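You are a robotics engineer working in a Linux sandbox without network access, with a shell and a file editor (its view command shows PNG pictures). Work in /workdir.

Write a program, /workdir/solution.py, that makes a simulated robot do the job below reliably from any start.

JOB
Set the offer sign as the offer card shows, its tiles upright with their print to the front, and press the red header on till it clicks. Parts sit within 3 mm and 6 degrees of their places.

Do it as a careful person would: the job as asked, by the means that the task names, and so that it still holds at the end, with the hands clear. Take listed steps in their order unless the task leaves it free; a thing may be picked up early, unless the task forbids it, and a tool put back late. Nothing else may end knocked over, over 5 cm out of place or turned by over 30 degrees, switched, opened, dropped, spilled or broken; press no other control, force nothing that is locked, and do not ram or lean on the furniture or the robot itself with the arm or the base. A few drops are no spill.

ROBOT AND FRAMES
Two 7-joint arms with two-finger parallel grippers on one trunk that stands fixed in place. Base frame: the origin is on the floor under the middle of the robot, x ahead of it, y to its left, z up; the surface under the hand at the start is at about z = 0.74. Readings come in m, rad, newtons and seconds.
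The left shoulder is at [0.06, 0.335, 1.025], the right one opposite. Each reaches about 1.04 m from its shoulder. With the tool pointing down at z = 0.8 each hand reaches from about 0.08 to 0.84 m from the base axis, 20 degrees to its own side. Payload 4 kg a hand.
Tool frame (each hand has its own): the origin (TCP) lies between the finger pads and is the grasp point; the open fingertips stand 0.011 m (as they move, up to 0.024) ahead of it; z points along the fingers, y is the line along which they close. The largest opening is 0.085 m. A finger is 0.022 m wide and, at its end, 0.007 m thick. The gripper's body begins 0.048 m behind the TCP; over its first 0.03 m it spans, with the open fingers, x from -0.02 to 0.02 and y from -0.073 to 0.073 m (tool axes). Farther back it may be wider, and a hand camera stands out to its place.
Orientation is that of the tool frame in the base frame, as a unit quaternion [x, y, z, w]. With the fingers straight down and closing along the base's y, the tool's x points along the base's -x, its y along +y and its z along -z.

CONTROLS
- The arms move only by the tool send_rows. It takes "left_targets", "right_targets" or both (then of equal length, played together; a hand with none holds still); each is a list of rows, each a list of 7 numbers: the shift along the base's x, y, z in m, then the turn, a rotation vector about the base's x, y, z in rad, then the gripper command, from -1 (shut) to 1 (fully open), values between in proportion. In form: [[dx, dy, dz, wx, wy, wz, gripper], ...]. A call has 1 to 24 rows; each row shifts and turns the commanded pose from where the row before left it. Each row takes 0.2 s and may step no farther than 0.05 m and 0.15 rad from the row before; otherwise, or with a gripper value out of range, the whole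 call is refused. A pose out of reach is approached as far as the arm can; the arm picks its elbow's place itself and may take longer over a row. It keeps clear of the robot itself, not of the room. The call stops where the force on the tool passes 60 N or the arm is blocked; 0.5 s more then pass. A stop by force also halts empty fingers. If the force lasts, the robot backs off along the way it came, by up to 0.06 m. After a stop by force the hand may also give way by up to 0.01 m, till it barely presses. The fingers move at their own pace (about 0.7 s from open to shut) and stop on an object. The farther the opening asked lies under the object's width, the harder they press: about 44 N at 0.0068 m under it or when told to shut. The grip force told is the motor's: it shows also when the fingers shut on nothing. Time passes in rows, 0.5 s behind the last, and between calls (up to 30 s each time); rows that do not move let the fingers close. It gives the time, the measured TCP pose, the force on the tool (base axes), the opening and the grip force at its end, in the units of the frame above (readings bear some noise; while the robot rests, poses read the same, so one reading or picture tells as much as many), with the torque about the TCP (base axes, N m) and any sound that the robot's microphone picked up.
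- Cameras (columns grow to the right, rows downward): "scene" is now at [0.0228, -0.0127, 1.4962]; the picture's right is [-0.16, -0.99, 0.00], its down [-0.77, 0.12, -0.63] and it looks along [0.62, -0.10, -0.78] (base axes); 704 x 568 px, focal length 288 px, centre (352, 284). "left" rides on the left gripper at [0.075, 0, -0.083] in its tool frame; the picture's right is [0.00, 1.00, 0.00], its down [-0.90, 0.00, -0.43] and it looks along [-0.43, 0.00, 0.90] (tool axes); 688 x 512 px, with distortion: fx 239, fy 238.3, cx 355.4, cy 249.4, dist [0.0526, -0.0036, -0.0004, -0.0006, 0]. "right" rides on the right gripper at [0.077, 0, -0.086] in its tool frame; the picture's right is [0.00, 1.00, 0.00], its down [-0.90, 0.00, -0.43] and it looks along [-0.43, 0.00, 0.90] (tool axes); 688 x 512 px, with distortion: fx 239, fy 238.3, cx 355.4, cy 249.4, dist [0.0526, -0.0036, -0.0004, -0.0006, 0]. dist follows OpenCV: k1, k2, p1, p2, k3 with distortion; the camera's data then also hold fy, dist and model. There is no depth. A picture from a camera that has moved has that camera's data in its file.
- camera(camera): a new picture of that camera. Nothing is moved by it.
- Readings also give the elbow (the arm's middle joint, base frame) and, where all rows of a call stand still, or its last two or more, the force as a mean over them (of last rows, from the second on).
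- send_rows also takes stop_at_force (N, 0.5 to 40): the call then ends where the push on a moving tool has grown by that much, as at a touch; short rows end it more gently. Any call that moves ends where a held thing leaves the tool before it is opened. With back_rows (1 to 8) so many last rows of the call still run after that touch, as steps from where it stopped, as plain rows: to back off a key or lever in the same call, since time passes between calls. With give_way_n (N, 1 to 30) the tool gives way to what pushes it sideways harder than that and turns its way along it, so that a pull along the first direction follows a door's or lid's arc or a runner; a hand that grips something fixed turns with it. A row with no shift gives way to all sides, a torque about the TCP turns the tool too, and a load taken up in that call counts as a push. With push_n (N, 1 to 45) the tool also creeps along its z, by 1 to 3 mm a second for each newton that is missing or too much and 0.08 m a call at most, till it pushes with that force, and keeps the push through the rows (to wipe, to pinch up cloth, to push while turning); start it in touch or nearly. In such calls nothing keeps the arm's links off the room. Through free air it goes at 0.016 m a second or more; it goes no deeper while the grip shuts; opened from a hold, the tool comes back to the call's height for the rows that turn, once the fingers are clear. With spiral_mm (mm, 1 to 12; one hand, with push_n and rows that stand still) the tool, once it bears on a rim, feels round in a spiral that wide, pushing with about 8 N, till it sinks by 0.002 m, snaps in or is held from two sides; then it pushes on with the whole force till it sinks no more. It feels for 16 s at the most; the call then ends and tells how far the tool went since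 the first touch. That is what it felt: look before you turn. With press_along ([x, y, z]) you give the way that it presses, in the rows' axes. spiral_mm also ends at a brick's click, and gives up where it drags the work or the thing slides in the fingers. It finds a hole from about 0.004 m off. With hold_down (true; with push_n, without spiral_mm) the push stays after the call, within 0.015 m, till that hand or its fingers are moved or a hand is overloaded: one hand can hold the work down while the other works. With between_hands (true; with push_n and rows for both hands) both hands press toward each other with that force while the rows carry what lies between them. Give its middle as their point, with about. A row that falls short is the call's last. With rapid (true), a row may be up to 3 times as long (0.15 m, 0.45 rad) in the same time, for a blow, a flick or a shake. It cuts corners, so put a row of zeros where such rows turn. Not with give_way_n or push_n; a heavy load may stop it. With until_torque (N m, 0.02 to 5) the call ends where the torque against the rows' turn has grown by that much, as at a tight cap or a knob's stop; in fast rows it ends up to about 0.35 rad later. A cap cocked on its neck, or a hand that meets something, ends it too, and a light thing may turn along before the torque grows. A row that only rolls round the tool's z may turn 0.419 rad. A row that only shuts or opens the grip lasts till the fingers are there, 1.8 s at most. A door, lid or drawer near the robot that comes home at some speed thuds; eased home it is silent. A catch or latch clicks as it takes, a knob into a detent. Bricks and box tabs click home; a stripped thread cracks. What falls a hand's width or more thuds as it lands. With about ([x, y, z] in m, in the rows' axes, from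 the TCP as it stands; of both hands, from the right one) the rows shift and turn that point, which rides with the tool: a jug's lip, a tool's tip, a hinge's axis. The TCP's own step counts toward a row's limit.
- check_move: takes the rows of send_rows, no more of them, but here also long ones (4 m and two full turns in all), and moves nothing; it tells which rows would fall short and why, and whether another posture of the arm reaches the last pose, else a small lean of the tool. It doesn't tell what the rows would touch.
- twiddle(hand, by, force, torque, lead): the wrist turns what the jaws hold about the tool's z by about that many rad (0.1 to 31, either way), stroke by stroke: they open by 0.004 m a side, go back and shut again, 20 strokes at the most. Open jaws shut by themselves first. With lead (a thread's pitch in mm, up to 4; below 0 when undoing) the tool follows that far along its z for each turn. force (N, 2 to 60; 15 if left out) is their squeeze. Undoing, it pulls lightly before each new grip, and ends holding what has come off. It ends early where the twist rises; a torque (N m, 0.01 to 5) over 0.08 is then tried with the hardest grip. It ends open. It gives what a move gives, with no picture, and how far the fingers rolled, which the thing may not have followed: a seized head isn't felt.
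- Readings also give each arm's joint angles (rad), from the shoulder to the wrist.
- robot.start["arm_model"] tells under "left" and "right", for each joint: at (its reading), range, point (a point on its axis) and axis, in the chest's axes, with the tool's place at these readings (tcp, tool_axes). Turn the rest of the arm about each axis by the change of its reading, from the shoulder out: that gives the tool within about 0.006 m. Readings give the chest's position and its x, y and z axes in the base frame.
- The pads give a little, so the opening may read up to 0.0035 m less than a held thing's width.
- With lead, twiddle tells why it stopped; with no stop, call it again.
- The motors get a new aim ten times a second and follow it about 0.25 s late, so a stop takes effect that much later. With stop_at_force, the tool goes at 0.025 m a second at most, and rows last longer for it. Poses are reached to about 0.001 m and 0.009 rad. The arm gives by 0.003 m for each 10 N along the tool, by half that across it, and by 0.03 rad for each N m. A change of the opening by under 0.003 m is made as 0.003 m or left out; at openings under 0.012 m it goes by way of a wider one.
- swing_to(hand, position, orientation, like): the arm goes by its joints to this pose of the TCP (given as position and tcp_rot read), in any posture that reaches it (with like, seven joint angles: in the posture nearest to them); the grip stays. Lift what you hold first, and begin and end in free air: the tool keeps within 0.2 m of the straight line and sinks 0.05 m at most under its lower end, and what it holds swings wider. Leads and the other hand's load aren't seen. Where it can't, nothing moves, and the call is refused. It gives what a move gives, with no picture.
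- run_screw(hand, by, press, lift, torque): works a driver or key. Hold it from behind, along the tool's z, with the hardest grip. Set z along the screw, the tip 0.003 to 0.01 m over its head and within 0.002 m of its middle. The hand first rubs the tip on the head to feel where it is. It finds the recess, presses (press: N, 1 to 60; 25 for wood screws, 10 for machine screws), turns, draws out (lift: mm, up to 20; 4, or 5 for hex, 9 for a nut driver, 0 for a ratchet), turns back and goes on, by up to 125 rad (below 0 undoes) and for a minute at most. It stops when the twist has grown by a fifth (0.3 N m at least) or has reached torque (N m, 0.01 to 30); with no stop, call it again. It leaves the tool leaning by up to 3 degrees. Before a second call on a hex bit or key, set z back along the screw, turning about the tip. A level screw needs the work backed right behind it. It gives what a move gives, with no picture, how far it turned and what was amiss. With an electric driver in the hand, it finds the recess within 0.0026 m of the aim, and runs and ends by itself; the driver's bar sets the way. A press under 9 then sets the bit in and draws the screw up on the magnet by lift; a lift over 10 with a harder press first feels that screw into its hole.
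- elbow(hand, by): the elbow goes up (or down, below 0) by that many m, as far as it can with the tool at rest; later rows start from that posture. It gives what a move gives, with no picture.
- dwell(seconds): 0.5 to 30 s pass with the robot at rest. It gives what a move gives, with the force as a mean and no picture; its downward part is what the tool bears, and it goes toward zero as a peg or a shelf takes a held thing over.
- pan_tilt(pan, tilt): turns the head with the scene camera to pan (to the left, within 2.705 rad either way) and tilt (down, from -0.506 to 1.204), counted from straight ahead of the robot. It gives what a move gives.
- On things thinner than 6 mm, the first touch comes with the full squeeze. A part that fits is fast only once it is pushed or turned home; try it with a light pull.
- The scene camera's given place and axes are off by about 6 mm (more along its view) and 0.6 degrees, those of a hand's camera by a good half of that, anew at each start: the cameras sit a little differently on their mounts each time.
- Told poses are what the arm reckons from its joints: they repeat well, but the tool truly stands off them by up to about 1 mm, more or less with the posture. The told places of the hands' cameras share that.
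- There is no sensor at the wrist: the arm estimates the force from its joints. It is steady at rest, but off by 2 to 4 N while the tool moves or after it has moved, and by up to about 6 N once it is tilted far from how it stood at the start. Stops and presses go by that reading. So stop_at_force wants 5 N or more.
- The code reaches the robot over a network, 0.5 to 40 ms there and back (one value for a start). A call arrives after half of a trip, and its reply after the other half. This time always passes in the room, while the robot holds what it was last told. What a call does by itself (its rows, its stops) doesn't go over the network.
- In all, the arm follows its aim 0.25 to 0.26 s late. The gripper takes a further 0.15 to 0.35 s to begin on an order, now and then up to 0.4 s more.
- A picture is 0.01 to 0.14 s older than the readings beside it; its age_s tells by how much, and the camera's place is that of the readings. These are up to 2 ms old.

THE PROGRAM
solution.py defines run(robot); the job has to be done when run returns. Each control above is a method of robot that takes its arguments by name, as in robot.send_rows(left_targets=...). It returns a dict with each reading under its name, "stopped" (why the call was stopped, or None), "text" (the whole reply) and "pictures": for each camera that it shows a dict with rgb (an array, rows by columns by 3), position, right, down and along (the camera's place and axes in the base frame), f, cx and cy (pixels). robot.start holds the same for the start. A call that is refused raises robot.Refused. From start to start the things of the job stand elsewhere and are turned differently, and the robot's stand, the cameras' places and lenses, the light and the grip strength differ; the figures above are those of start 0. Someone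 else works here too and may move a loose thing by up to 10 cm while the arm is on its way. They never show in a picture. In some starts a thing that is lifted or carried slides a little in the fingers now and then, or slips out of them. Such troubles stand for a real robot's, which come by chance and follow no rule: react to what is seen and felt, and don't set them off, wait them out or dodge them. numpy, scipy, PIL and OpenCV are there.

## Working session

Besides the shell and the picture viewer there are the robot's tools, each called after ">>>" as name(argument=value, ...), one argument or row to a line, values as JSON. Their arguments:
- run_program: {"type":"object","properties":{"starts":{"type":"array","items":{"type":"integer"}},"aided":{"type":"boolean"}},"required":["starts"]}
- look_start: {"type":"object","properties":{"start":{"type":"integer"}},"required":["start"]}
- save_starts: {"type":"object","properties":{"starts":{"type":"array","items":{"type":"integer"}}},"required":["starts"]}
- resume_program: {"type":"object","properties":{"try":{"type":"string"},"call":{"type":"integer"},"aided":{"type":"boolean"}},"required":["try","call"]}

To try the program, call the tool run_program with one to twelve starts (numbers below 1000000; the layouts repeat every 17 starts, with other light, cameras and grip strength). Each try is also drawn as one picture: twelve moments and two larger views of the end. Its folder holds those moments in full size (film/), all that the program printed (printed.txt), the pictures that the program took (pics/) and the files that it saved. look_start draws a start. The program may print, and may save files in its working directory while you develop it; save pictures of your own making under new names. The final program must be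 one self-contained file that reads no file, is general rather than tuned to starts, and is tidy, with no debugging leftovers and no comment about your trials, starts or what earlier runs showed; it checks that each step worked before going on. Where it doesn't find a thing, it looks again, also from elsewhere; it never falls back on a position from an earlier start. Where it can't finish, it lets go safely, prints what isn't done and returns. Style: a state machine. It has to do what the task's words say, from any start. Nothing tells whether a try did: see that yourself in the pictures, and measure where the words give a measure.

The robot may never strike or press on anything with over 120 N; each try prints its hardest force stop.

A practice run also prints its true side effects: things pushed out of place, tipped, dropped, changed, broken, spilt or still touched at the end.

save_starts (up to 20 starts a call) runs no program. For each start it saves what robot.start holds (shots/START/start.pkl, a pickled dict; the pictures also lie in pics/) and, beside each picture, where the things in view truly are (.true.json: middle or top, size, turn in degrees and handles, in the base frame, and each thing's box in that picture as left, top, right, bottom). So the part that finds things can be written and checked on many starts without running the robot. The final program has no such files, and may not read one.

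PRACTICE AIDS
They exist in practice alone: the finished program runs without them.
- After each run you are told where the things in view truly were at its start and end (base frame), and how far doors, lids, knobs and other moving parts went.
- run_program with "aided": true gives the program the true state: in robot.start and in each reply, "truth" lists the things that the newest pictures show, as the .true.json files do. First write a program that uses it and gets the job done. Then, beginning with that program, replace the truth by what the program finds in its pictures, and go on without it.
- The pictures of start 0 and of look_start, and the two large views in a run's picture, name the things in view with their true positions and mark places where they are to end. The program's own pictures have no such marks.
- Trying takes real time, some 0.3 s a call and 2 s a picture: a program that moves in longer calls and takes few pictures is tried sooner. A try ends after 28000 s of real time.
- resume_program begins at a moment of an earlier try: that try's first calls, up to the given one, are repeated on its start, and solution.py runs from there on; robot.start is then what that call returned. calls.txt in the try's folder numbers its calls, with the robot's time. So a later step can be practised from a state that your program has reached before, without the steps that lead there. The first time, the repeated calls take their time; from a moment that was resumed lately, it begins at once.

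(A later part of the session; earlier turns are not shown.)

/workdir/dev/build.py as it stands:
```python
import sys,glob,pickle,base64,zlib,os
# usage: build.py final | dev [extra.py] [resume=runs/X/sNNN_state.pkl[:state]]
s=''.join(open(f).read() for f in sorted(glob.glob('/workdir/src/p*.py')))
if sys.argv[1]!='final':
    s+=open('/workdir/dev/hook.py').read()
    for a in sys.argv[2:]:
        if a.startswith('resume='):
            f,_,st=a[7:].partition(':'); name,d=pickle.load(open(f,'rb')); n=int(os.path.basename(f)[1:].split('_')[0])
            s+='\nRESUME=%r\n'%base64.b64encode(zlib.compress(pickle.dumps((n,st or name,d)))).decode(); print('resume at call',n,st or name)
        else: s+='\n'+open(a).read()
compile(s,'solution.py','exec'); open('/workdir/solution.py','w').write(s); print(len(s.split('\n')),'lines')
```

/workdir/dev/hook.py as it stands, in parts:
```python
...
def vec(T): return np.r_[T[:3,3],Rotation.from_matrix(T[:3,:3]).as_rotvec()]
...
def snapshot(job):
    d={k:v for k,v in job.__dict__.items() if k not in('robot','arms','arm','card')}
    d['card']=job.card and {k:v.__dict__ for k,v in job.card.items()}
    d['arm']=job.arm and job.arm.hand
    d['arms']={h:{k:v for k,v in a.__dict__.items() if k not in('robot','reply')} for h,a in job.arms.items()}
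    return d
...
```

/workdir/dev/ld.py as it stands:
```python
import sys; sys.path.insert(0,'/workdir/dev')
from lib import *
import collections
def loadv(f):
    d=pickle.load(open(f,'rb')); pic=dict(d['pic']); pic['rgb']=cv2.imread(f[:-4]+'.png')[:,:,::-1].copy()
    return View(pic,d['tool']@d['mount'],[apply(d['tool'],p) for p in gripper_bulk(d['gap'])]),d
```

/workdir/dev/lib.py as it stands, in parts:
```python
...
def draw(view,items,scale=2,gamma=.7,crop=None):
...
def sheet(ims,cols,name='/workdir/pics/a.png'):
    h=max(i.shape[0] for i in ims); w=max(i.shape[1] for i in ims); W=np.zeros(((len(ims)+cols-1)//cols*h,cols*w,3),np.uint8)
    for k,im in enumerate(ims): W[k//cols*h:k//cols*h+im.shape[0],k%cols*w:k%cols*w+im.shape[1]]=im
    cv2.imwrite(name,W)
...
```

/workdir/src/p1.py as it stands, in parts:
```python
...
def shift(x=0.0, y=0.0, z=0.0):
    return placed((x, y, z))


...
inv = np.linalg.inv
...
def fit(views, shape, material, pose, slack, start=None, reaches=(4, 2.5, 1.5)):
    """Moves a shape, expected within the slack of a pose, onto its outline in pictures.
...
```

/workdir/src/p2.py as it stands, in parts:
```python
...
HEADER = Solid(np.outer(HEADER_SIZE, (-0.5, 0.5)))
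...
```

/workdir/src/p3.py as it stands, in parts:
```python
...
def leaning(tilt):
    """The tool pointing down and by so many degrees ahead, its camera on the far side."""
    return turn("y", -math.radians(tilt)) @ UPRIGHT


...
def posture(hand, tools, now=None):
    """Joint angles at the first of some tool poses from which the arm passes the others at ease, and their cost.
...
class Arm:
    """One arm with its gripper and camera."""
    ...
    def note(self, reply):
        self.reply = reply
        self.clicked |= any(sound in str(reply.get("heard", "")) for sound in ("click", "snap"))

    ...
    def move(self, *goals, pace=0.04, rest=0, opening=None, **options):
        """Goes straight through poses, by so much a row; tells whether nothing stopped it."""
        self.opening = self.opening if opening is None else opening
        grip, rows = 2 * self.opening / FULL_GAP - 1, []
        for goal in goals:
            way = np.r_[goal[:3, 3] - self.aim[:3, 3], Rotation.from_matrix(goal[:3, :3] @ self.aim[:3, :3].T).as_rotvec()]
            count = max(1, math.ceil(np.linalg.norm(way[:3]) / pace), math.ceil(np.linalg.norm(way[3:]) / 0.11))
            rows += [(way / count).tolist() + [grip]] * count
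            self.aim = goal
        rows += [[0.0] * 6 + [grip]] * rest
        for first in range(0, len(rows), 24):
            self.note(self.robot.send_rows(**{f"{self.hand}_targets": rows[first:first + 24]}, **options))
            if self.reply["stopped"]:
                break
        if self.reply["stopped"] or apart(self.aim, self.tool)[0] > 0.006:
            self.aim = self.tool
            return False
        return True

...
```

```bash
cd /workdir && sed -n '/STATE find_header/,$p' runs/013_start5/log.txt | sed -e "s/_targets//; s/send_rows/rows/; s/; the commanded.*//" | cut -c1-235 | head -100
```

```text
STATE find_header after call 19 t 54.0 open 0
  #20 rows {'right': 4} t 55.7 ('r', [0.5593, -0.3635, 1.0503], 'F', [1.4, 0.0, 4.1], 'gap', 0.0852, 'elb', [0.14, -0.31, 1.44], [-0.2, 0.8, 0.3])  
  #21 swing_to {} t 60.9 ('r', [0.4501, -0.3994, 1.0801], 'F', [0.9, 0.9, 4.2], 'gap', 0.0852, 'elb', [0.05, -0.25, 1.44], [-0.4, 1.0, 0.6])  
  #22 rows {'right': 3} t 62.1 ('r', [0.4502, -0.3994, 1.0802], 'F', [0.9, 1.0, 4.3], 'gap', 0.0852, 'elb', [0.05, -0.25, 1.44], [-0.4, 1.0, 0.6])  
  #24 swing_to {} t 67.6 ('r', [0.4892, -0.1073, 1.0502], 'F', [1.4, -0.9, 3.3], 'gap', 0.0852, 'elb', [0.1, -0.26, 1.44], [0.2, 0.9, -0.7])  
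  #25 rows {'right': 3} t 68.7 ('r', [0.4892, -0.1074, 1.0502], 'F', [1.3, -1.1, 3.3], 'gap', 0.0852, 'elb', [0.1, -0.26, 1.44], [0.2, 0.9, -0.7])  
  #26 look v026_find_header_r
    fit HEADER red 0.46 [-0.1  1.1  1.4 -3.  84.6  1. ] at [ 0.6081 -0.1065  0.7604]
    fit HEADER red 0.75 [ -0.7   0.3   2.1  -0.4 111.1   4.9] at [ 0.6074 -0.1045  0.7674]
    fit HEADER red 0.74 [  2.    0.1   0.8  -0.3 -56.3  -9.2] at [ 0.6064 -0.1074  0.751 ]
    fit HEADER red 0.65 [  3.    0.7   0.    3.3 -14.4 -31.4] at [ 0.6045 -0.107   0.7563]
  #27 swing_to {} t 73.4 ('r', [0.516, -0.0974, 0.9897], 'F', [0.9, -0.4, 3.5], 'gap', 0.0852, 'elb', [0.21, -0.19, 1.39], [0.6, 1.2, 0.6])  
  #28 rows {'right': 5} t 75.1 ('r', [0.5161, -0.097, 0.8939], 'F', [2.6, 0.2, 4.8], 'gap', 0.0852, 'elb', [0.24, -0.16, 1.36], [0.6, 1.0, 0.4])  
  #29 look v029_find_header_r
    fit HEADER red 1.0 [0.3 0.  2.  5.5 2.3 0.6] at [ 0.6078 -0.1088  0.7509]
STATE pick_header after call 29 t 75.1 open 0
STATE drag_header after call 29 t 75.1 open 0
  #30 rows {'right': 5} t 77.2 ('r', [0.5159, -0.0975, 1.0507], 'F', [2.5, -0.5, 3.2], 'gap', 0.0852, 'elb', [0.2, -0.21, 1.4], [0.5, 1.3, 0.7])  
  #31 swing_to {} t 83.9 ('r', [0.4495, -0.3992, 1.08], 'F', [1.5, 0.7, 4.0], 'gap', 0.0852, 'elb', [0.05, -0.25, 1.44], [-0.4, 1.0, 0.6])  
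  #32 rows {'right': 3} t 85.1 ('r', [0.4496, -0.3991, 1.08], 'F', [1.6, 0.6, 4.0], 'gap', 0.0852, 'elb', [0.05, -0.25, 1.44], [-0.4, 1.0, 0.6])  
  #33 swing_to {} t 91.9 ('l', [0.56, -0.1084, 1.0494], 'F', [-0.5, 2.4, -1.0], 'gap', 0.0852, 'elb', [0.24, 0.19, 1.38], [-0.0, 1.0, 0.1])  
  #34 rows {'left': 8} t 95.2 ('l', [0.6069, -0.1078, 0.8101], 'F', [0.8, 1.1, -2.0], 'gap', 0.0, 'elb', [0.33, 0.14, 1.29], [-0.1, 0.5, 0.2])  
  #35 rows {'left': 7, 'stop_at_force': 6} t 97.2 ('l', [0.6077, -0.1086, 0.7923], 'F', [0.2, 0.2, 0.3], 'gap', 0.0, 'elb', [0.34, 0.14, 1.28], [-0.1, 0.4, 0.2]) stopped in row 7 (left hand): the force on the tool changed by as much as
  #36 rows {'left': 1} t 98.0 ('l', [0.6081, -0.1088, 0.7924], 'F', [-0.7, 1.0, 6.3], 'gap', 0.0, 'elb', [0.34, 0.14, 1.28], [-0.1, 0.4, 0.2])  
  #37 rows {'left': 8} t 100.1 ('l', [0.5707, -0.0612, 0.7922], 'F', [1.4, -2.5, 6.9], 'gap', 0.0, 'elb', [0.32, 0.17, 1.31], [-0.1, 0.3, 0.2])  
  #38 rows {'left': 2} t 101.1 ('l', [0.5686, -0.0583, 0.8263], 'F', [0.0, 0.1, -0.9], 'gap', 0.0, 'elb', [0.31, 0.18, 1.33], [-0.1, 0.4, 0.2])  
STATE find_header after call 38 t 101.1 open 0
  #39 rows {'left': 7} t 103.0 ('l', [0.5603, -0.0585, 1.0499], 'F', [0.4, 0.9, -1.9], 'gap', 0.0, 'elb', [0.23, 0.22, 1.4], [-0.0, 0.9, 0.2])  
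  #40 swing_to {} t 110.0 ('l', [0.45, 0.2802, 1.0798], 'F', [0.9, 0.2, 0.3], 'gap', 0.0, 'elb', [0.02, 0.26, 1.44], [-0.2, 0.9, 0.1])  
  #41 rows {'left': 3} t 111.1 ('l', [0.4501, 0.2804, 1.0799], 'F', [1.0, 0.2, 0.3], 'gap', 0.0, 'elb', [0.02, 0.26, 1.44], [-0.2, 0.9, 0.1])  
  #43 swing_to {} t 116.6 ('r', [0.452, -0.0622, 1.0502], 'F', [2.8, -3.0, 5.3], 'gap', 0.0852, 'elb', [0.09, -0.25, 1.44], [0.2, 0.9, -0.8])  
  #44 rows {'right': 3} t 117.8 ('r', [0.452, -0.0624, 1.0501], 'F', [2.8, -3.0, 5.2], 'gap', 0.0852, 'elb', [0.09, -0.25, 1.44], [0.2, 0.9, -0.8])  
  #45 look v045_find_header_r
    fit HEADER red 0.47 [ 1.4 -2.5 -0.1 -2.2  0.1 16.6] at [ 0.5656 -0.067   0.7589]
    fit HEADER red 0.45 [ 1.3  1.5  0.5 -1.6 34.8  3.9] at [ 0.5729 -0.0617  0.7658]
    fit HEADER red 0.9 [  2.1   0.1   1.2  -1.6 -44.5  -6.4] at [ 0.5705 -0.0608  0.7509]
    fit HEADER red 0.89 [  3.6   1.4   1.1  -0.2 -50.  -32.3] at [ 0.5696 -0.0606  0.7557]
  #46 swing_to {} t 122.0 ('r', [0.4907, -0.0221, 0.9892], 'F', [0.6, 0.6, 2.1], 'gap', 0.0852, 'elb', [0.24, -0.12, 1.34], [0.5, 1.5, 0.3])  
  #47 rows {'right': 5} t 123.6 ('r', [0.4901, -0.0228, 0.8955], 'F', [0.9, -0.2, 2.3], 'gap', 0.0852, 'elb', [0.25, -0.1, 1.32], [0.5, 1.3, 0.2])  
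  #48 look v048_find_header_r
    fit HEADER red 1.0 [-0.1 -0.4  1.8  7.2  2.8 -0.4] at [ 0.5709 -0.0627  0.7511]
STATE pick_header after call 48 t 123.6 open 0
  #49 rows {'right': 5} t 125.2 ('r', [0.49, -0.0223, 1.0503], 'F', [2.5, -0.5, 2.6], 'gap', 0.0852, 'elb', [0.23, -0.13, 1.35], [0.5, 1.7, 0.3])  
  #50 swing_to {} t 131.9 ('r', [0.4498, -0.3993, 1.0801], 'F', [2.5, 0.7, 5.1], 'gap', 0.0852, 'elb', [0.06, -0.25, 1.44], [-0.4, 1.0, 0.7])  
  #51 rows {'right': 3} t 133.1 ('r', [0.4499, -0.3992, 1.0803], 'F', [2.6, 0.6, 5.2], 'gap', 0.0852, 'elb', [0.06, -0.25, 1.44], [-0.4, 1.0, 0.7])  
  #52 swing_to {} t 139.9 ('l', [0.5477, -0.0738, 1.0501], 'F', [-0.9, 0.1, -0.8], 'gap', 0.0, 'elb', [0.31, 0.12, 1.29], [-0.0, 1.8, 2.0])  
  #53 rows {'left': 8} t 142.9 ('l', [0.5483, -0.0731, 0.8229], 'F', [-0.6, 1.3, 0.3], 'gap', 0.0576, 'elb', [0.34, 0.12, 1.26], [0.0, 1.1, 2.0])  
  #54 look v054_pick_header_l
    fit HEADER red 0.95 [ 1.9 -1.5  2.8 -7.2  0.7 -4.9] at [ 0.5711 -0.0594  0.7511]
  #55 rows {'left': 7, 'stop_at_force': 10} t 145.9 ('l', [0.5486, -0.0703, 0.7622], 'F', [-0.9, -0.2, 0.1], 'gap', 0.0576, 'elb', [0.35, 0.11, 1.24], [0.0, 1.0, 2.0])  
  #56 look v056_pick_header_l
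    fit HEADER red 0.99 [ 2.1 -0.  -0.   0.7  0.8  1.8] at [ 0.5711 -0.0594  0.7509]
  #57 rows {'left': 1} t 147.4 ('l', [0.5485, -0.0702, 0.763], 'F', [-1.1, 0.2, 2.1], 'gap', 0.038, 'elb', [0.35, 0.11, 1.24], [0.0, 1.0, 2.0])  
  #58 rows {'left': 3} t 148.5 ('l', [0.5484, -0.0696, 0.7826], 'F', [-0.5, 0.2, -2.2], 'gap', 0.038, 'elb', [0.34, 0.11, 1.25], [0.0, 1.1, 2.0])  
STATE turn_header after call 58 t 148.5 open 0
  #59 rows {'left': 8} t 150.7 ('l', [0.5479, -0.0699, 1.0497], 'F', [-1.3, 1.0, -1.4], 'gap', 0.038, 'elb', [0.32, 0.13, 1.29], [0.0, 1.8, 2.0])  
  #60 swing_to REFUSED it found no way there; nothing moved
  #61 rows {'left': 24} t 155.5 ('l', [0.5403, 0.0407, 1.0516], 'F', [0.1, 0.1, -2.0], 'gap', 0.038, 'elb', [0.38, 0.5, 1.24], [1.4, 1.2, 3.1]) stopped in row 19 (left hand): the arm was blocked
  #62 rows {'left': 11} t 156.3 ('l', [0.5388, 0.0387, 1.0543], 'F', [0.0, 1.3, -0.9], 'gap', 0.038, 'elb', [0.38, 0.5, 1.24], [1.4, 1.2, 3.1]) stopped in row 1 (left hand): the arm was blocked (forearm on something outside)
  #63 swing_to {} t 163.0 ('r', [0.4915, -0.2302, 1.116], 'F', [0.3, 1.2, 4.7], 'gap', 0.0852, 'elb', [0.16, -0.36, 1.43], [-0.8, 1.4, 0.6])  
  #64 rows {'right': 3} t 164.7 ('r', [0.4918, -0.2301, 1.1158], 'F', [-0.2, 1.2, 5.7], 'gap', 0.0464, 'elb', [0.16, -0.36, 1.43], [-0.8, 1.4, 0.6])  
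  #65 rows {'left': 9} t 165.6 ('l', [0.5376, 0.0383, 1.0552], 'F', [0.1, 0.8, -2.4], 'gap', 0.038, 'elb', [0.39, 0.49, 1.22], [1.4, 1.2, 3.1]) stopped in row 1 (left hand): the arm was blocked
  #66 rows {'right': 3} t 166.7 ('r', [0.4916, -0.1099, 1.1159], 'F', [0.9, 0.5, 5.2], 'gap', 0.0464, 'elb', [0.15, -0.34, 1.44], [-0.9, 1.2, 0.4])  
  #67 look v067_turn_header_r
  #68 rows {'right': 10, 'stop_at_force': 10} t 170.6 ('r', [0.5042, -0.053, 1.0604], 'F', [0.8, -0.1, 5.8], 'gap', 0.0464, 'elb', [0.19, -0.33, 1.43], [-0.9, 0.9, 0.4])  
  #69 look v069_turn_header_r
  #70 rows {'right': 1} t 172.7 ('r', [0.5042, -0.0531, 1.0608], 'F', [1.1, -0.3, 5.4], 'gap', 0.0, 'elb', [0.19, -0.33, 1.43], [-0.9, 0.9, 0.4])  
  #71 rows {'right': 1} t 174.3 ('r', [0.5044, -0.0534, 1.0609], 'F', [1.0, -0.6, 5.5], 'gap', 0.0456, 'elb', [0.19, -0.33, 1.43], [-0.9, 0.9, 0.4])  
  #72 rows {'right': 3} t 176.2 ('r', [0.4922, -0.1089, 1.1161], 'F', [0.1, 2.2, 4.8], 'gap', 0.0456, 'elb', [0.15, -0.34, 1.44], [-0.9, 1.2, 0.4])  
  #73 swing_to {} t 182.7 ('r', [0.4497, -0.3988, 1.0798], 'F', [1.9, 1.1, 2.8], 'gap', 0.0456, 'elb', [0.02, -0.35, 1.44], [-0.0, 0.9, 0.2])  
  #74 rows {'right': 3} t 183.9 ('r', [0.4497, -0.3987, 1.0798], 'F', [2.0, 1.1, 2.9], 'gap', 0.0456, 'elb', [0.02, -0.35, 1.44], [-0.0, 0.9, 0.2])  
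  #75 swing_to {} t 199.9 ('l', [0.5599, -0.0343, 1.0497], 'F', [-0.7, 0.4, -0.1], 'gap', 0.0376, 'elb', [0.31, 0.16, 1.31], [0.0, 1.7, -2.2])  
  #76 rows {'left': 8} t 202.1 ('l', [0.5683, -0.0342, 0.8102], 'F', [-0.6, 0.7, -1.2], 'gap', 0.0376, 'elb', [0.35, 0.13, 1.26], [-0.0, 1.1, -2.2])  
  #77 rows {'left': 13, 'stop_at_force': 8} t 205.0 ('l', [0.5693, -0.0347, 0.7683], 'F', [-1.5, 0.3, 0.6], 'gap', 0.0376, 'elb', [0.35, 0.13, 1.25], [-0.0, 1.0, -2.2]) stopped in row 12 (left hand): the force on the tool changed by as
  #78 rows {'left': 1} t 206.3 ('l', [0.5687, -0.0344, 0.7676], 'F', [-1.0, 1.0, -0.5], 'gap', 0.058, 'elb', [0.36, 0.12, 1.24], [-0.0, 1.0, -2.2])  
  #79 rows {'left': 2} t 207.3 ('l', [0.5679, -0.0345, 0.8174], 'F', [-0.7, 0.3, -1.0], 'gap', 0.058, 'elb', [0.34, 0.13, 1.27], [-0.0, 1.1, -2.2])  
STATE find_header after call 79 t 207.3 open 0
  #80 rows {'left': 7} t 209.2 ('l', [0.559, -0.0347, 1.0499], 'F', [0.4, 0.3, -0.2], 'gap', 0.0584, 'elb', [0.31, 0.15, 1.31], [-0.0, 1.7, -2.2])  
  #81 swing_to {} t 216.6 ('l', [0.4502, 0.2809, 1.0802], 'F', [-0.6, 0.5, -0.7], 'gap', 0.058, 'elb', [0.02, 0.26, 1.44], [-0.2, 0.9, 0.1])  
  #82 rows {'left': 3} t 217.8 ('l', [0.4501, 0.2807, 1.0802], 'F', [-0.5, 0.5, -0.7], 'gap', 0.058, 'elb', [0.02, 0.26, 1.44], [-0.2, 0.9, 0.1])  
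  #84 swing_to {} t 226.3 ('r', [0.4478, -0.061, 1.05], 'F', [1.1, 0.4, 3.1], 'gap', 0.0456, 'elb', [0.15, -0.3, 1.44], [0.5, 1.0, -1.1])  
  #85 rows {'right': 3} t 227.5 ('r', [0.4477, -0.0609, 1.0501], 'F', [1.2, 0.3, 3.3], 'gap', 0.0456, 'elb', [0.15, -0.3, 1.44], [0.5, 1.0, -1.1])  
  #86 look v086_find_header_r
    fit HEADER red 0.79 [ 2.7  2.9  1.4 -2.1 94.1 -2.6] at [ 0.5679 -0.0541  0.7604]
    fit HEADER red 0.77 [ 3.1  6.4  1.4 -0.8 81.5 -1.4] at [ 0.5665 -0.0524  0.7667]
    fit HEADER red 0.9 [  1.3  -0.   -0.   -1.4 -13.2  -2.9] at [ 0.5681 -0.0582  0.7517]
    fit HEADER red 0.86 [  3.4   0.6   0.4  -1.5 -27.7  -3.7] at [ 0.5672 -0.0587  0.7559]
  #87 swing_to {} t 230.5 ('r', [0.4009, -0.0353, 0.9898], 'F', [1.2, -1.1, 4.1], 'gap', 0.0456, 'elb', [0.13, -0.18, 1.41], [0.8, 1.1, -1.3])  
  #88 rows {'right': 6} t 232.4 ('r', [0.4005, -0.035, 0.8467], 'F', [1.9, 0.3, 3.8], 'gap', 0.0456, 'elb', [0.16, -0.09, 1.36], [1.0, 0.8, -1.6])  
  #89 look v089_find_header_r
    fit HEADER red 0.96 [ 2.1 -0.9  1.6  5.8  1.4 -5.6] at [ 0.5697 -0.0591  0.7496]
STATE pick_header after call 89 t 232.4 open 0
  #90 rows {'right': 6} t 234.3 ('r', [0.4013, -0.0351, 1.0507], 'F', [0.0, 0.0, 4.4], 'gap', 0.0456, 'elb', [0.12, -0.21, 1.42], [0.7, 1.3, -1.1])  
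  #91 swing_to {} t 241.0 ('r', [0.4498, -0.3997, 1.0803], 'F', [2.2, 0.0, 4.3], 'gap', 0.0456, 'elb', [0.05, -0.25, 1.44], [-0.4, 1.0, 0.7])  
  #92 rows {'right': 3} t 242.2 ('r', [0.4498, -0.3995, 1.0802], 'F', [2.2, 0.0, 4.2], 'gap', 0.0456, 'elb', [0.05, -0.25, 1.44], [-0.4, 1.0, 0.7])  
  #93 swing_to {} t 249.6 ('l', [0.5606, -0.0341, 1.0493], 'F', [-0.6, -0.3, -1.2], 'gap', 0.058, 'elb', [0.31, 0.15, 1.31], [-0.0, 1.7, -2.2])  
  #94 rows {'left': 8} t 251.8 ('l', [0.5694, -0.0338, 0.8224], 'F', [-0.6, 0.3, -1.0], 'gap', 0.0584, 'elb', [0.34, 0.13, 1.27], [-0.0, 1.1, -2.2])  
  #95 look v095_pick_header_l
    fit HEADER red 1.0 [ 1.4  0.9 -1.  -6.6  0.6 -0.5] at [ 0.5687 -0.0582  0.7516]
  #96 rows {'left': 7, 'stop_at_force': 10} t 254.9 ('l', [0.5677, -0.0333, 0.7626], 'F', [-0.5, 0.3, 0.9], 'gap', 0.058, 'elb', [0.35, 0.12, 1.24], [-0.0, 1.0, -2.2])  
```

```bash
cd /workdir && sed -n '/STATE pick_header/,$p' runs/013_start10/log.txt | sed -e "s/_targets//; s/send_rows/rows/; s/; the commanded.*//" | cut -c1-215 | head -42; ls runs/013_start5/*turn*png runs/013_start10/*turn*png runs/013_start13/*turn*png
```

```text
STATE pick_header after call 27 t 64.0 open 0
  #28 rows {'right': 4} t 65.4 ('r', [0.4107, -0.0305, 1.0501], 'F', [1.6, -1.4, 0.5], 'gap', 0.0851, 'elb', [0.12, -0.33, 1.44], [-2.2, -0.8, -0.7])  
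  #29 swing_to {} t 72.5 ('r', [0.4505, -0.4007, 1.0803], 'F', [0.7, -0.3, 0.4], 'gap', 0.0851, 'elb', [0.02, -0.35, 1.44], [-0.0, 0.9, 0.2])  
  #30 rows {'right': 3} t 73.6 ('r', [0.4505, -0.4005, 1.0802], 'F', [0.7, -0.4, 0.4], 'gap', 0.0851, 'elb', [0.02, -0.35, 1.44], [-0.0, 0.9, 0.2])  
  #31 swing_to {} t 80.3 ('l', [0.514, -0.0853, 1.0494], 'F', [1.5, 0.5, -1.2], 'gap', 0.0851, 'elb', [0.29, 0.13, 1.32], [-0.0, 1.7, 0.1])  
  #32 rows {'left': 8} t 82.9 ('l', [0.5137, -0.0856, 0.8227], 'F', [-0.3, 0.6, -0.7], 'gap', 0.0585, 'elb', [0.31, 0.11, 1.28], [-0.0, 1.1, 0.1])  
  #33 look v033_pick_header_l
    fit HEADER red 1.0 [ 1.7 -1.6  1.5  9.2  1.  -1.5] at [ 0.4955 -0.066   0.7513]
  #34 rows {'left': 7, 'stop_at_force': 10} t 85.8 ('l', [0.5113, -0.0856, 0.7618], 'F', [0.7, -0.3, -0.8], 'gap', 0.0585, 'elb', [0.33, 0.09, 1.25], [-0.0, 1.0, 0.1])  
  #35 look v035_pick_header_l
    fit HEADER red 0.98 [ 1.7 -0.3 -0.1 -1.3  0.7  2.1] at [ 0.4954 -0.0657  0.7513]
  #36 rows {'left': 1} t 87.9 ('l', [0.5113, -0.0857, 0.7631], 'F', [-1.4, 1.2, 2.6], 'gap', 0.038, 'elb', [0.32, 0.09, 1.25], [0.0, 1.0, 0.1])  
  #37 rows {'left': 3} t 89.0 ('l', [0.511, -0.0853, 0.7825], 'F', [1.9, -1.3, -1.5], 'gap', 0.038, 'elb', [0.32, 0.1, 1.26], [0.0, 1.0, 0.1])  
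STATE turn_header after call 37 t 89.0 open 0
  #38 rows {'left': 7} t 91.0 ('l', [0.5112, -0.0855, 0.9903], 'F', [0.2, -0.2, -1.8], 'gap', 0.038, 'elb', [0.29, 0.13, 1.32], [0.0, 1.5, 0.1])  
  #39 swing_to {} t 94.2 ('l', [0.5426, 0.0866, 1.0398], 'F', [1.2, -1.2, -1.2], 'gap', 0.0376, 'elb', [0.25, 0.32, 1.4], [-0.9, 1.2, -0.2])  
  #40 rows {'left': 3} t 95.3 ('l', [0.5423, 0.086, 1.0394], 'F', [0.4, -1.9, -0.4], 'gap', 0.0376, 'elb', [0.25, 0.32, 1.4], [-0.9, 1.2, -0.2])  
  #41 swing_to {} t 101.4 ('r', [0.4953, -0.2261, 1.1151], 'F', [1.4, -3.1, 0.9], 'gap', 0.0851, 'elb', [0.19, -0.37, 1.42], [-0.8, 1.5, 0.4])  
  #42 rows {'right': 3} t 103.1 ('r', [0.4953, -0.2261, 1.1151], 'F', [1.4, -3.0, 0.8], 'gap', 0.0464, 'elb', [0.19, -0.37, 1.42], [-0.8, 1.5, 0.4])  
  #43 rows {'left': 3} t 104.2 ('l', [0.543, -0.014, 1.0392], 'F', [-1.0, -1.8, -2.0], 'gap', 0.0376, 'elb', [0.26, 0.29, 1.39], [-0.9, 1.0, -0.3])  
  #44 rows {'right': 3} t 106.1 ('r', [0.496, -0.1068, 1.1149], 'F', [1.9, -0.9, 0.5], 'gap', 0.0464, 'elb', [0.18, -0.34, 1.43], [-0.8, 1.3, 0.2])  
  #45 look v045_turn_header_r
  #46 rows {'right': 9, 'stop_at_force': 10} t 110.6 ('r', [0.4985, -0.0491, 1.0586], 'F', [0.5, -0.6, 1.1], 'gap', 0.0464, 'elb', [0.21, -0.33, 1.42], [-0.8, 1.1, 0.3])  
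  #47 look v047_turn_header_r
  #48 rows {'right': 1} t 112.5 ('r', [0.4988, -0.0526, 1.0577], 'F', [0.9, -5.8, 1.0], 'gap', 0.0262, 'elb', [0.21, -0.33, 1.42], [-0.8, 1.1, 0.3])  
  #49 rows {'left': 1} t 114.8 ('l', [0.5433, -0.0101, 1.0408], 'F', [0.8, -2.2, -0.5], 'gap', 0.0585, 'elb', [0.26, 0.29, 1.39], [-0.9, 1.1, -0.3])  
  #50 rows {'left': 5} t 116.5 ('l', [0.5394, 0.1625, 1.0963], 'F', [1.1, -2.1, -1.0], 'gap', 0.0585, 'elb', [0.23, 0.35, 1.41], [-0.8, 1.4, -0.2])  
  #51 swing_to {} t 123.3 ('l', [0.4503, 0.2794, 1.0797], 'F', [1.5, -1.6, -2.0], 'gap', 0.0585, 'elb', [0.01, 0.26, 1.44], [-0.2, 0.9, 0.1])  
  #52 rows {'left': 3} t 124.4 ('l', [0.4502, 0.2794, 1.0797], 'F', [1.5, -1.2, -2.2], 'gap', 0.0585, 'elb', [0.01, 0.26, 1.44], [-0.2, 0.9, 0.1])  
  #53 swing_to {} t 126.7 ('r', [0.528, -0.0644, 1.0323], 'F', [2.0, -1.3, -0.4], 'gap', 0.0, 'elb', [0.26, -0.3, 1.39], [-0.6, 1.2, 0.6]) stopped (right hand): the held thing left the tool
  #54 rows {'right': 11} t 129.4 ('r', [0.5734, -0.0935, 0.9692], 'F', [1.5, -1.0, 0.8], 'gap', 0.0, 'elb', [0.3, -0.34, 1.37], [-0.4, 1.1, 1.6])  
STATE set_header after call 54 t 129.4 open 0
  #55 rows {'right': 3} t 130.7 ('r', [0.5729, -0.0935, 0.9686], 'F', [1.4, -0.5, -0.2], 'gap', 0.0, 'elb', [0.3, -0.34, 1.37], [-0.4, 1.1, 1.6])  
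STATE find_header after call 55 t 130.7 open 0
  #56 rows {'right': 3} t 131.8 ('r', [0.5603, -0.0937, 1.0494], 'F', [1.4, -1.5, -0.6], 'gap', 0.0, 'elb', [0.27, -0.33, 1.39], [-0.4, 1.2, 1.5])  
  #57 swing_to {} t 138.5 ('r', [0.4505, -0.4009, 1.0805], 'F', [1.8, -1.2, 0.1], 'gap', 0.0, 'elb', [0.02, -0.35, 1.44], [-0.0, 0.9, 0.3])  
  #58 rows {'right': 3} t 139.6 ('r', [0.4505, -0.4009, 1.0806], 'F', [1.9, -1.2, 0.2], 'gap', 0.0, 'elb', [0.02, -0.35, 1.44], [-0.0, 0.9, 0.3])  
  #60 swing_to {} t 147.2 ('r', [0.3934, -0.0486, 1.0503], 'F', [0.8, -2.7, 0.1], 'gap', 0.0, 'elb', [0.14, -0.31, 1.44], [0.6, 1.1, -1.3])  
  #61 rows {'right': 3} t 148.4 ('r', [0.3936, -0.0489, 1.0502], 'F', [0.7, -2.7, 0.1], 'gap', 0.0, 'elb', [0.14, -0.31, 1.44], [0.6, 1.1, -1.3])  
  #62 look v062_find_header_r
    fit HEADER red 0.39 [  0.1  -0.5  -0.2 -21.9  46.7 -22. ] at [ 0.5242 -0.0499  0.7588]
    fit HEADER red 0.53 [ -1.6   1.6   1.6  -2.4  83.9 -13. ] at [ 0.5236 -0.0472  0.7669]
runs/013_start10/v045_turn_header_r.png
runs/013_start10/v047_turn_header_r.png
runs/013_start10/v081_turn_header_l.png
runs/013_start10/v083_turn_header_l.png
runs/013_start13/v043_turn_header_l.png
runs/013_start13/v045_turn_header_l.png
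runs/013_start5/v067_turn_header_r.png
runs/013_start5/v069_turn_header_r.png
runs/013_start5/v107_turn_header_r.png
runs/013_start5/v109_turn_header_r.png
```

```bash
cd /workdir && cat > dev/d10.py <<'E'
from ld import *
ims=[]
for f in sys.argv[1:]:
    v,d=loadv('/workdir/runs/'+f+'.pkl'); j=d['job']; H=j['arms'][j['arm']]['aim']@j['held']
    h,q=fit([v],HEADER,'red',H,(.004,.005,.004,.05,.05,.05),reaches=(10,6,4,2.5,1.5)); print(f,q,vec(inv(H)@h)*1000)
    ims.append(draw(v,[(HEADER,H)],1,.7))
sheet(ims,2)
E
cd dev; python3 d10.py 013_start10/v045_turn_header_r 013_start10/v047_turn_header_r 013_start13/v043_turn_header_l 013_start13/v045_turn_header_l; cd ..; grep -h -A3 "look v0*\(45\|83\|109\)_turn" runs/013_start13/log.txt runs/013_start10/log.txt runs/013_start5/log.txt -B1| cut -c1-130
```

```text
013_start10/v045_turn_header_r 0.9454545454545454 [  5.0637   2.5509  -1.7588 -11.9026  19.748   57.8049]
013_start10/v047_turn_header_r 0.875 [ 5.285   1.8181 -3.0296 13.7143 41.3834 61.3875]
013_start13/v043_turn_header_l 0.8653846153846154 [-0.5874 -0.7888 -2.3542 -5.9725  0.3148  2.8106]
013_start13/v045_turn_header_l 0.859375 [-0.6594  0.0036 -2.0684  1.5393 -2.7339  1.0835]
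  #44 send_rows {'left_targets': 8, 'stop_at_force': 10} t 90.9 ('l', [0.4983, 0.014, 1.0587], 'F', [1.4, 1.5, -1.9], 'gap', 0.046
  #45 look v045_turn_header_l
  #46 send_rows {'left_targets': 1} t 92.8 ('l', [0.4985, 0.0142, 1.0588], 'F', [1.3, 2.2, -0.9], 'gap', 0.0259, 'elb', [0.21, 0.2
  #47 send_rows {'right_targets': 1} t 94.2 ('r', [0.5415, -0.0212, 1.0395], 'F', [1.0, 0.4, 0.1], 'gap', 0.0576, 'elb', [0.26, -0
  #48 send_rows {'right_targets': 5} t 96.4 ('r', [0.538, -0.1971, 1.096], 'F', [1.3, 0.1, 0.3], 'gap', 0.0576, 'elb', [0.23, -0.3
--
  #44 send_rows {'right_targets': 3} t 106.1 ('r', [0.496, -0.1068, 1.1149], 'F', [1.9, -0.9, 0.5], 'gap', 0.0464, 'elb', [0.18, -
  #45 look v045_turn_header_r
  #46 send_rows {'right_targets': 9, 'stop_at_force': 10} t 110.6 ('r', [0.4985, -0.0491, 1.0586], 'F', [0.5, -0.6, 1.1], 'gap', 0
  #47 look v047_turn_header_r
  #48 send_rows {'right_targets': 1} t 112.5 ('r', [0.4988, -0.0526, 1.0577], 'F', [0.9, -5.8, 1.0], 'gap', 0.0262, 'elb', [0.21, 
--
  #82 send_rows {'left_targets': 10, 'stop_at_force': 10} t 187.7 ('l', [0.4982, -0.0103, 1.0575], 'F', [1.0, -1.7, -1.0], 'gap', 
  #83 look v083_turn_header_l
  #84 send_rows {'left_targets': 1} t 189.1 ('l', [0.4977, -0.012, 1.0602], 'F', [-0.2, -3.6, 3.5], 'gap', 0.0262, 'elb', [0.21, 0
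  #85 send_rows {'right_targets': 1} t 190.6 ('r', [0.5404, -0.0489, 1.041], 'F', [0.7, -0.9, 0.4], 'gap', 0.0581, 'elb', [0.25, -
  #86 send_rows {'right_targets': 6} t 193.1 ('r', [0.5374, -0.2254, 1.098], 'F', [1.1, -0.9, 0.5], 'gap', 0.0581, 'elb', [0.23, -
--
  #108 send_rows {'right_targets': 9, 'stop_at_force': 10} t 281.4 ('r', [0.5163, -0.0538, 1.0653], 'F', [2.5, 2.7, 6.3], 'gap', 0
  #109 look v109_turn_header_r
  #110 send_rows {'right_targets': 1} t 282.8 ('r', [0.5169, -0.055, 1.0648], 'F', [2.0, 0.8, 5.4], 'gap', 0.0264, 'elb', [0.29, -
  #111 send_rows {'left_targets': 1} t 284.1 ('l', [0.5326, -0.0088, 1.0287], 'F', [0.2, 0.9, -2.1], 'gap', 0.0584, 'elb', [0.32, 
  #112 send_rows {'left_targets': 5} t 286.4 ('l', [0.55, 0.1666, 1.0833], 'F', [-0.6, 2.6, -0.8], 'gap', 0.0584, 'elb', [0.31, 0.
```

View /workdir/pics/a.png

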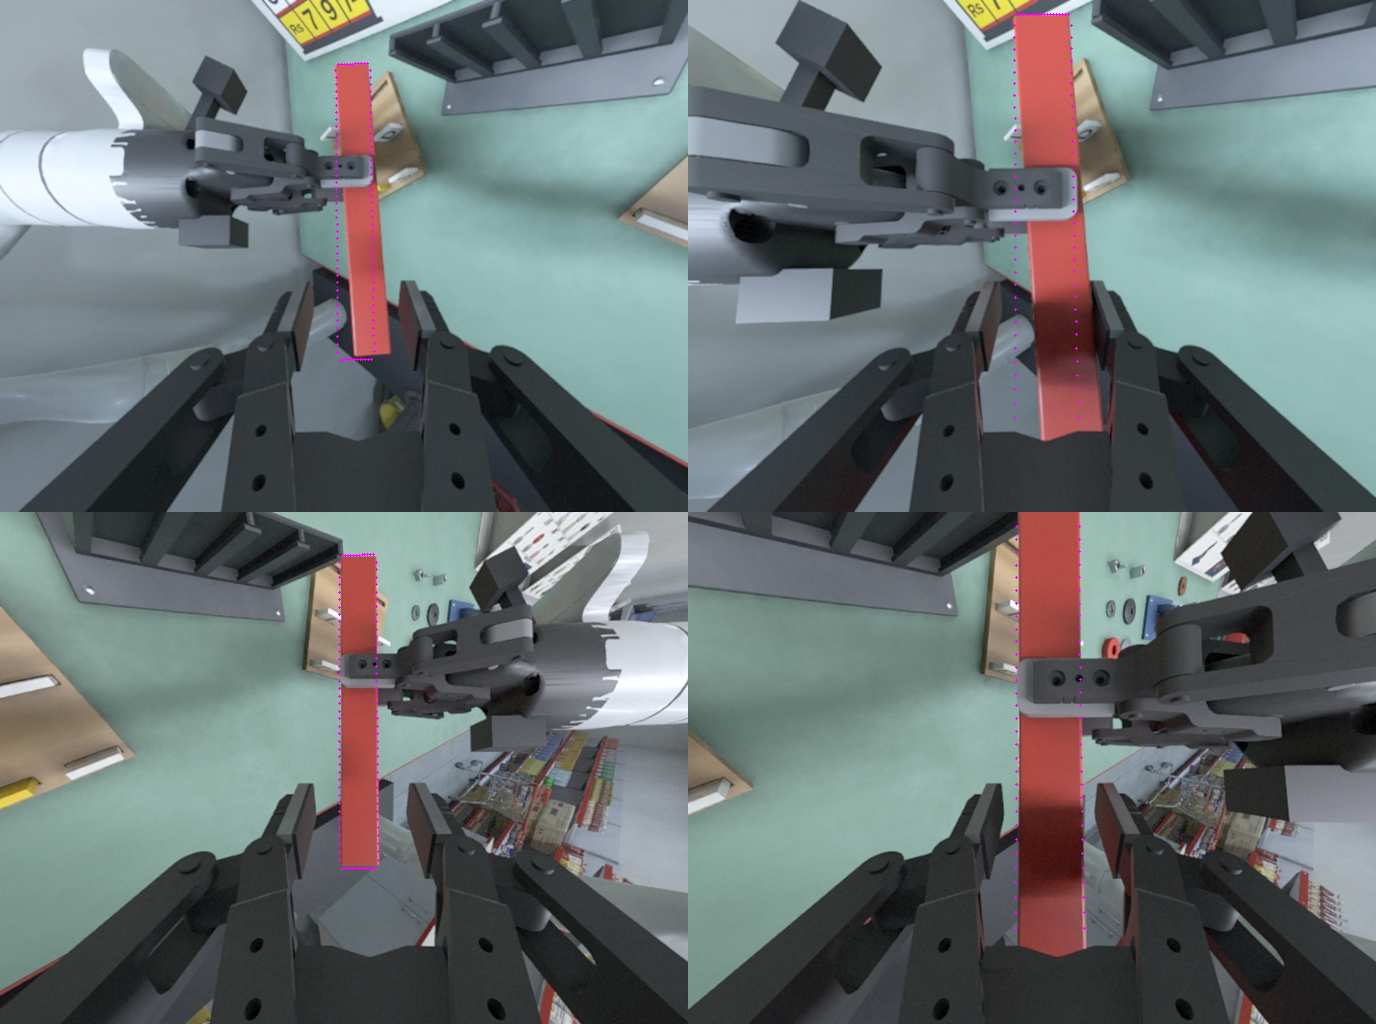

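```bash
cd /workdir && cat > dev/x3.py <<'E'
def swing(self,tool,joints):
    print('now',self['joint angles'],'like',joints.round(2),vec(tool))
    def tr(name,t,j):
        kw={} if j is None else {'like':j.tolist()}
        try:
            self.note(self.robot.swing_to(hand=self.hand,position=t[:3,3].tolist(),orientation=Rotation.from_matrix(t[:3,:3]).as_quat().tolist(),**kw)); print(name,'ok',self['joint angles'],self.reply['stopped']); return True
        except self.robot.Refused as e: print(name,'refused',str(e)); return False
    if not tr('direct',tool,joints):
        n=shift(0.45,0.1,1.08)@leaning(25); tr('neutral',n,posture(self.hand,n,self['joint angles'])[0])
        tr('again',tool,joints) or tr('free',tool,None)
    raise SystemError
Arm.swing=swing
E
python3 dev/build.py dev dev/x3.py resume=runs/013_start5/s058_turn_header.pkl
```

```text
resume at call 58 turn_header
1333 lines
```

>>> resume_program(
  try="013_start5",
  call=58,
)

```text
start 5: the program ran to its end; ended at 149 s after 1 calls; force stops 0; side effects: offer header is still touched; picture: runs/014_start5/film.png
truly, at the start (base frame, m): letter n tile middle [0.535, 0.272, 0.769], turned -97.0 degrees; figure seven tile middle [0.526, 0.203, 0.769], turned -97.0 degrees; letter s tile middle [0.518, 0.133, 0.769], turned -97.0 degrees; stroke tile middle [0.619, 0.262, 0.769], turned -97.0 degrees; letter d tile middle [0.602, 0.123, 0.769], turned -97.0 degrees; letter l tile middle [0.704, 0.252, 0.769], turned -97.0 degrees; letter p tile middle [0.678, -0.287, 0.769], turned -90.0 degrees; letter y tile middle [0.678, -0.357, 0.769], turned -90.0 degrees; rupee tile middle [0.678, -0.427, 0.769], turned -90.0 degrees; letter i tile middle [0.763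, -0.287, 0.769], turned -90.0 degrees; figure nine tile middle [0.763, -0.357, 0.769], turned -90.0 degrees; letter o tile middle [0.763, -0.427, 0.769], turned -90.0 degrees; red sign header middle [0.606, -0.107, 0.753], turned -134.0 degrees; figure six tile middle [0.611, 0.193, 0.769], turned -97.0 degrees; tile stand middle [0.611, 0.193, 0.748], turned -97.0 degrees
truly, at the end (base frame, m): letter n tile middle [0.535, 0.272, 0.769], turned -97.0 degrees; figure seven tile middle [0.526, 0.203, 0.769], turned -97.0 degrees; letter s tile middle [0.518, 0.133, 0.769], turned -97.0 degrees; stroke tile middle [0.619, 0.262, 0.769], turned -97.0 degrees; letter d tile middle [0.602, 0.123, 0.769], turned -97.0 degrees; letter l tile middle [0.704, 0.252, 0.769], turned -97.0 degrees; letter p tile middle [0.678, -0.287, 0.769], turned -90.0 degrees; letter y tile middle [0.678, -0.357, 0.769], turned -90.0 degrees; rupee tile middle [0.678, -0.427, 0.769], turned -90.0 degrees; letter i tile middle [0.763, -0.287, 0.769], turned -90.0 degrees; figure nine tile middle [0.763, -0.357, 0.769], turned -90.0 degrees; letter o tile middle [0.763, -0.427, 0.769], turned -90.0 degrees; red sign header middle [0.57, -0.06, 0.772], turned -155.0 degrees; figure six tile middle [0.611, 0.193, 0.769], turned -97.0 degrees; tile stand middle [0.611, 0.193, 0.748], turned -97.0 degrees; tile stand middle [0.763, -0.357, 0.748], turned -90.0 degrees
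Traceback (most recent call last):
  File "solution.py", line 1315, in run
    try: job.run()
         ~~~~~~~^^
  File "solution.py", line 1231, in run
    state = self.step(state)
  File "solution.py", line 1292, in step
    pickle.dump((r.state,snapshot(self)),open(f's{r.n:03d}_{r.state}.pkl','wb'))
    ~~~~~~~~~~~^^^^^^^^^^^^^^^^^^^^^^^^^^^^^^^^^^^^^^^^^^^^^^^^^^^^^^^^^^^^^^^^^
_pickle.PicklingError: Can't pickle <class '<run_path>.Job'>: import of module '<run_path>' failed
t 0 calls 59 elb 0 cpu 0
```

```bash
cd /workdir && sed -i "s/if k not in('robot','arms','arm','card')/if k not in('robot','arms','arm','card','calibrate')/" dev/hook.py && python3 dev/build.py dev dev/x3.py resume=runs/013_start5/s058_turn_header.pkl
```

```text
resume at call 58 turn_header
1333 lines
```

>>> resume_program(
  try="013_start5",
  call=58,
)

```text
start 5: the program ran to its end; ended at 164 s after 5 calls; force stops 0; side effects: offer header is still touched; picture: runs/015_start5/film.png
truly, at the start (base frame, m): letter n tile middle [0.535, 0.272, 0.769], turned -97.0 degrees; figure seven tile middle [0.526, 0.203, 0.769], turned -97.0 degrees; letter s tile middle [0.518, 0.133, 0.769], turned -97.0 degrees; stroke tile middle [0.619, 0.262, 0.769], turned -97.0 degrees; letter d tile middle [0.602, 0.123, 0.769], turned -97.0 degrees; letter l tile middle [0.704, 0.252, 0.769], turned -97.0 degrees; letter p tile middle [0.678, -0.287, 0.769], turned -90.0 degrees; letter y tile middle [0.678, -0.357, 0.769], turned -90.0 degrees; rupee tile middle [0.678, -0.427, 0.769], turned -90.0 degrees; letter i tile middle [0.763, -0.287, 0.769], turned -90.0 degrees; figure nine tile middle [0.763, -0.357, 0.769], turned -90.0 degrees; letter o tile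 middle [0.763, -0.427, 0.769], turned -90.0 degrees; red sign header middle [0.606, -0.107, 0.753], turned -134.0 degrees; figure six tile middle [0.611, 0.193, 0.769], turned -97.0 degrees; tile stand middle [0.611, 0.193, 0.748], turned -97.0 degrees
truly, at the end (base frame, m): letter n tile middle [0.535, 0.272, 0.769], turned -97.0 degrees; figure seven tile middle [0.526, 0.203, 0.769], turned -97.0 degrees; letter s tile middle [0.518, 0.133, 0.769], turned -97.0 degrees; stroke tile middle [0.619, 0.262, 0.769], turned -97.0 degrees; letter d tile middle [0.602, 0.123, 0.769], turned -97.0 degrees; letter l tile middle [0.704, 0.252, 0.769], turned -97.0 degrees; letter p tile middle [0.678, -0.287, 0.769], turned -90.0 degrees; letter y tile middle [0.678, -0.357, 0.769], turned -90.0 degrees; rupee tile middle [0.678, -0.427, 0.769], turned -90.0 degrees; letter i tile middle [0.763, -0.287, 0.769], turned -90.0 degrees; figure nine tile middle [0.763, -0.357, 0.769], turned -90.0 degrees; letter o tile middle [0.763, -0.427, 0.769], turned -90.0 degrees; red sign header middle [0.521, 0.066, 1.05], turned 39.0 degrees; figure six tile middle [0.611, 0.193, 0.769], turned -97.0 degrees; tile stand middle [0.611, 0.193, 0.748], turned -97.0 degrees; red bumper middle [0.67, -0.59, 0.751], turned -90.0 degrees
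now [ 0.67   0.881 -0.061  0.476  0.045  1.785  1.995] like [ 0.05  0.37  0.    1.7  -0.94  1.04 -0.33] [ 0.5372  0.0909  1.05    2.1622  0.8892 -0.1694]
direct refused it found no way there; nothing moved
neutral ok [ 1.353  0.11   0.712  1.749  0.225  0.972 -0.749] None
again ok [ 0.049  0.374  0.005  1.702 -0.939  1.047 -0.333] None
Traceback (most recent call last):
  File "solution.py", line 1315, in run
    try: job.run()
         ~~~~~~~^^
  File "solution.py", line 1231, in run
    state = self.step(state)
  File "solution.py", line 1293, in step
    nxt=_step(self,state)
  File "solution.py", line 1225, in step
    return state()
  File "solution.py", line 1142, in turn_header
    if not self.hand_over(self.final_grip, HEADER_SIZE[0], above):
           ~~~~~~~~~~~~~~^^^^^^^^^^^^^^^^^^^^^^^^^^^^^^^^^^^^^^^^
  File "solution.py", line 891, in hand_over
    giver.travel(shift(y=0.1 * SIDES[giver.hand]) @ given, given)
    ~~~~~~~~~~~~^^^^^^^^^^^^^^^^^^^^^^^^^^^^^^^^^^^^^^^^^^^^^^^^^
  File "solution.py", line 731, in travel
    self.swing(there, joints)
    ~~~~~~~~~~^^^^^^^^^^^^^^^
  File "solution.py", line 1329, in swing
    raise SystemError
SystemError
t 164.4 calls 63 elb 0.3279 cpu 0
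```

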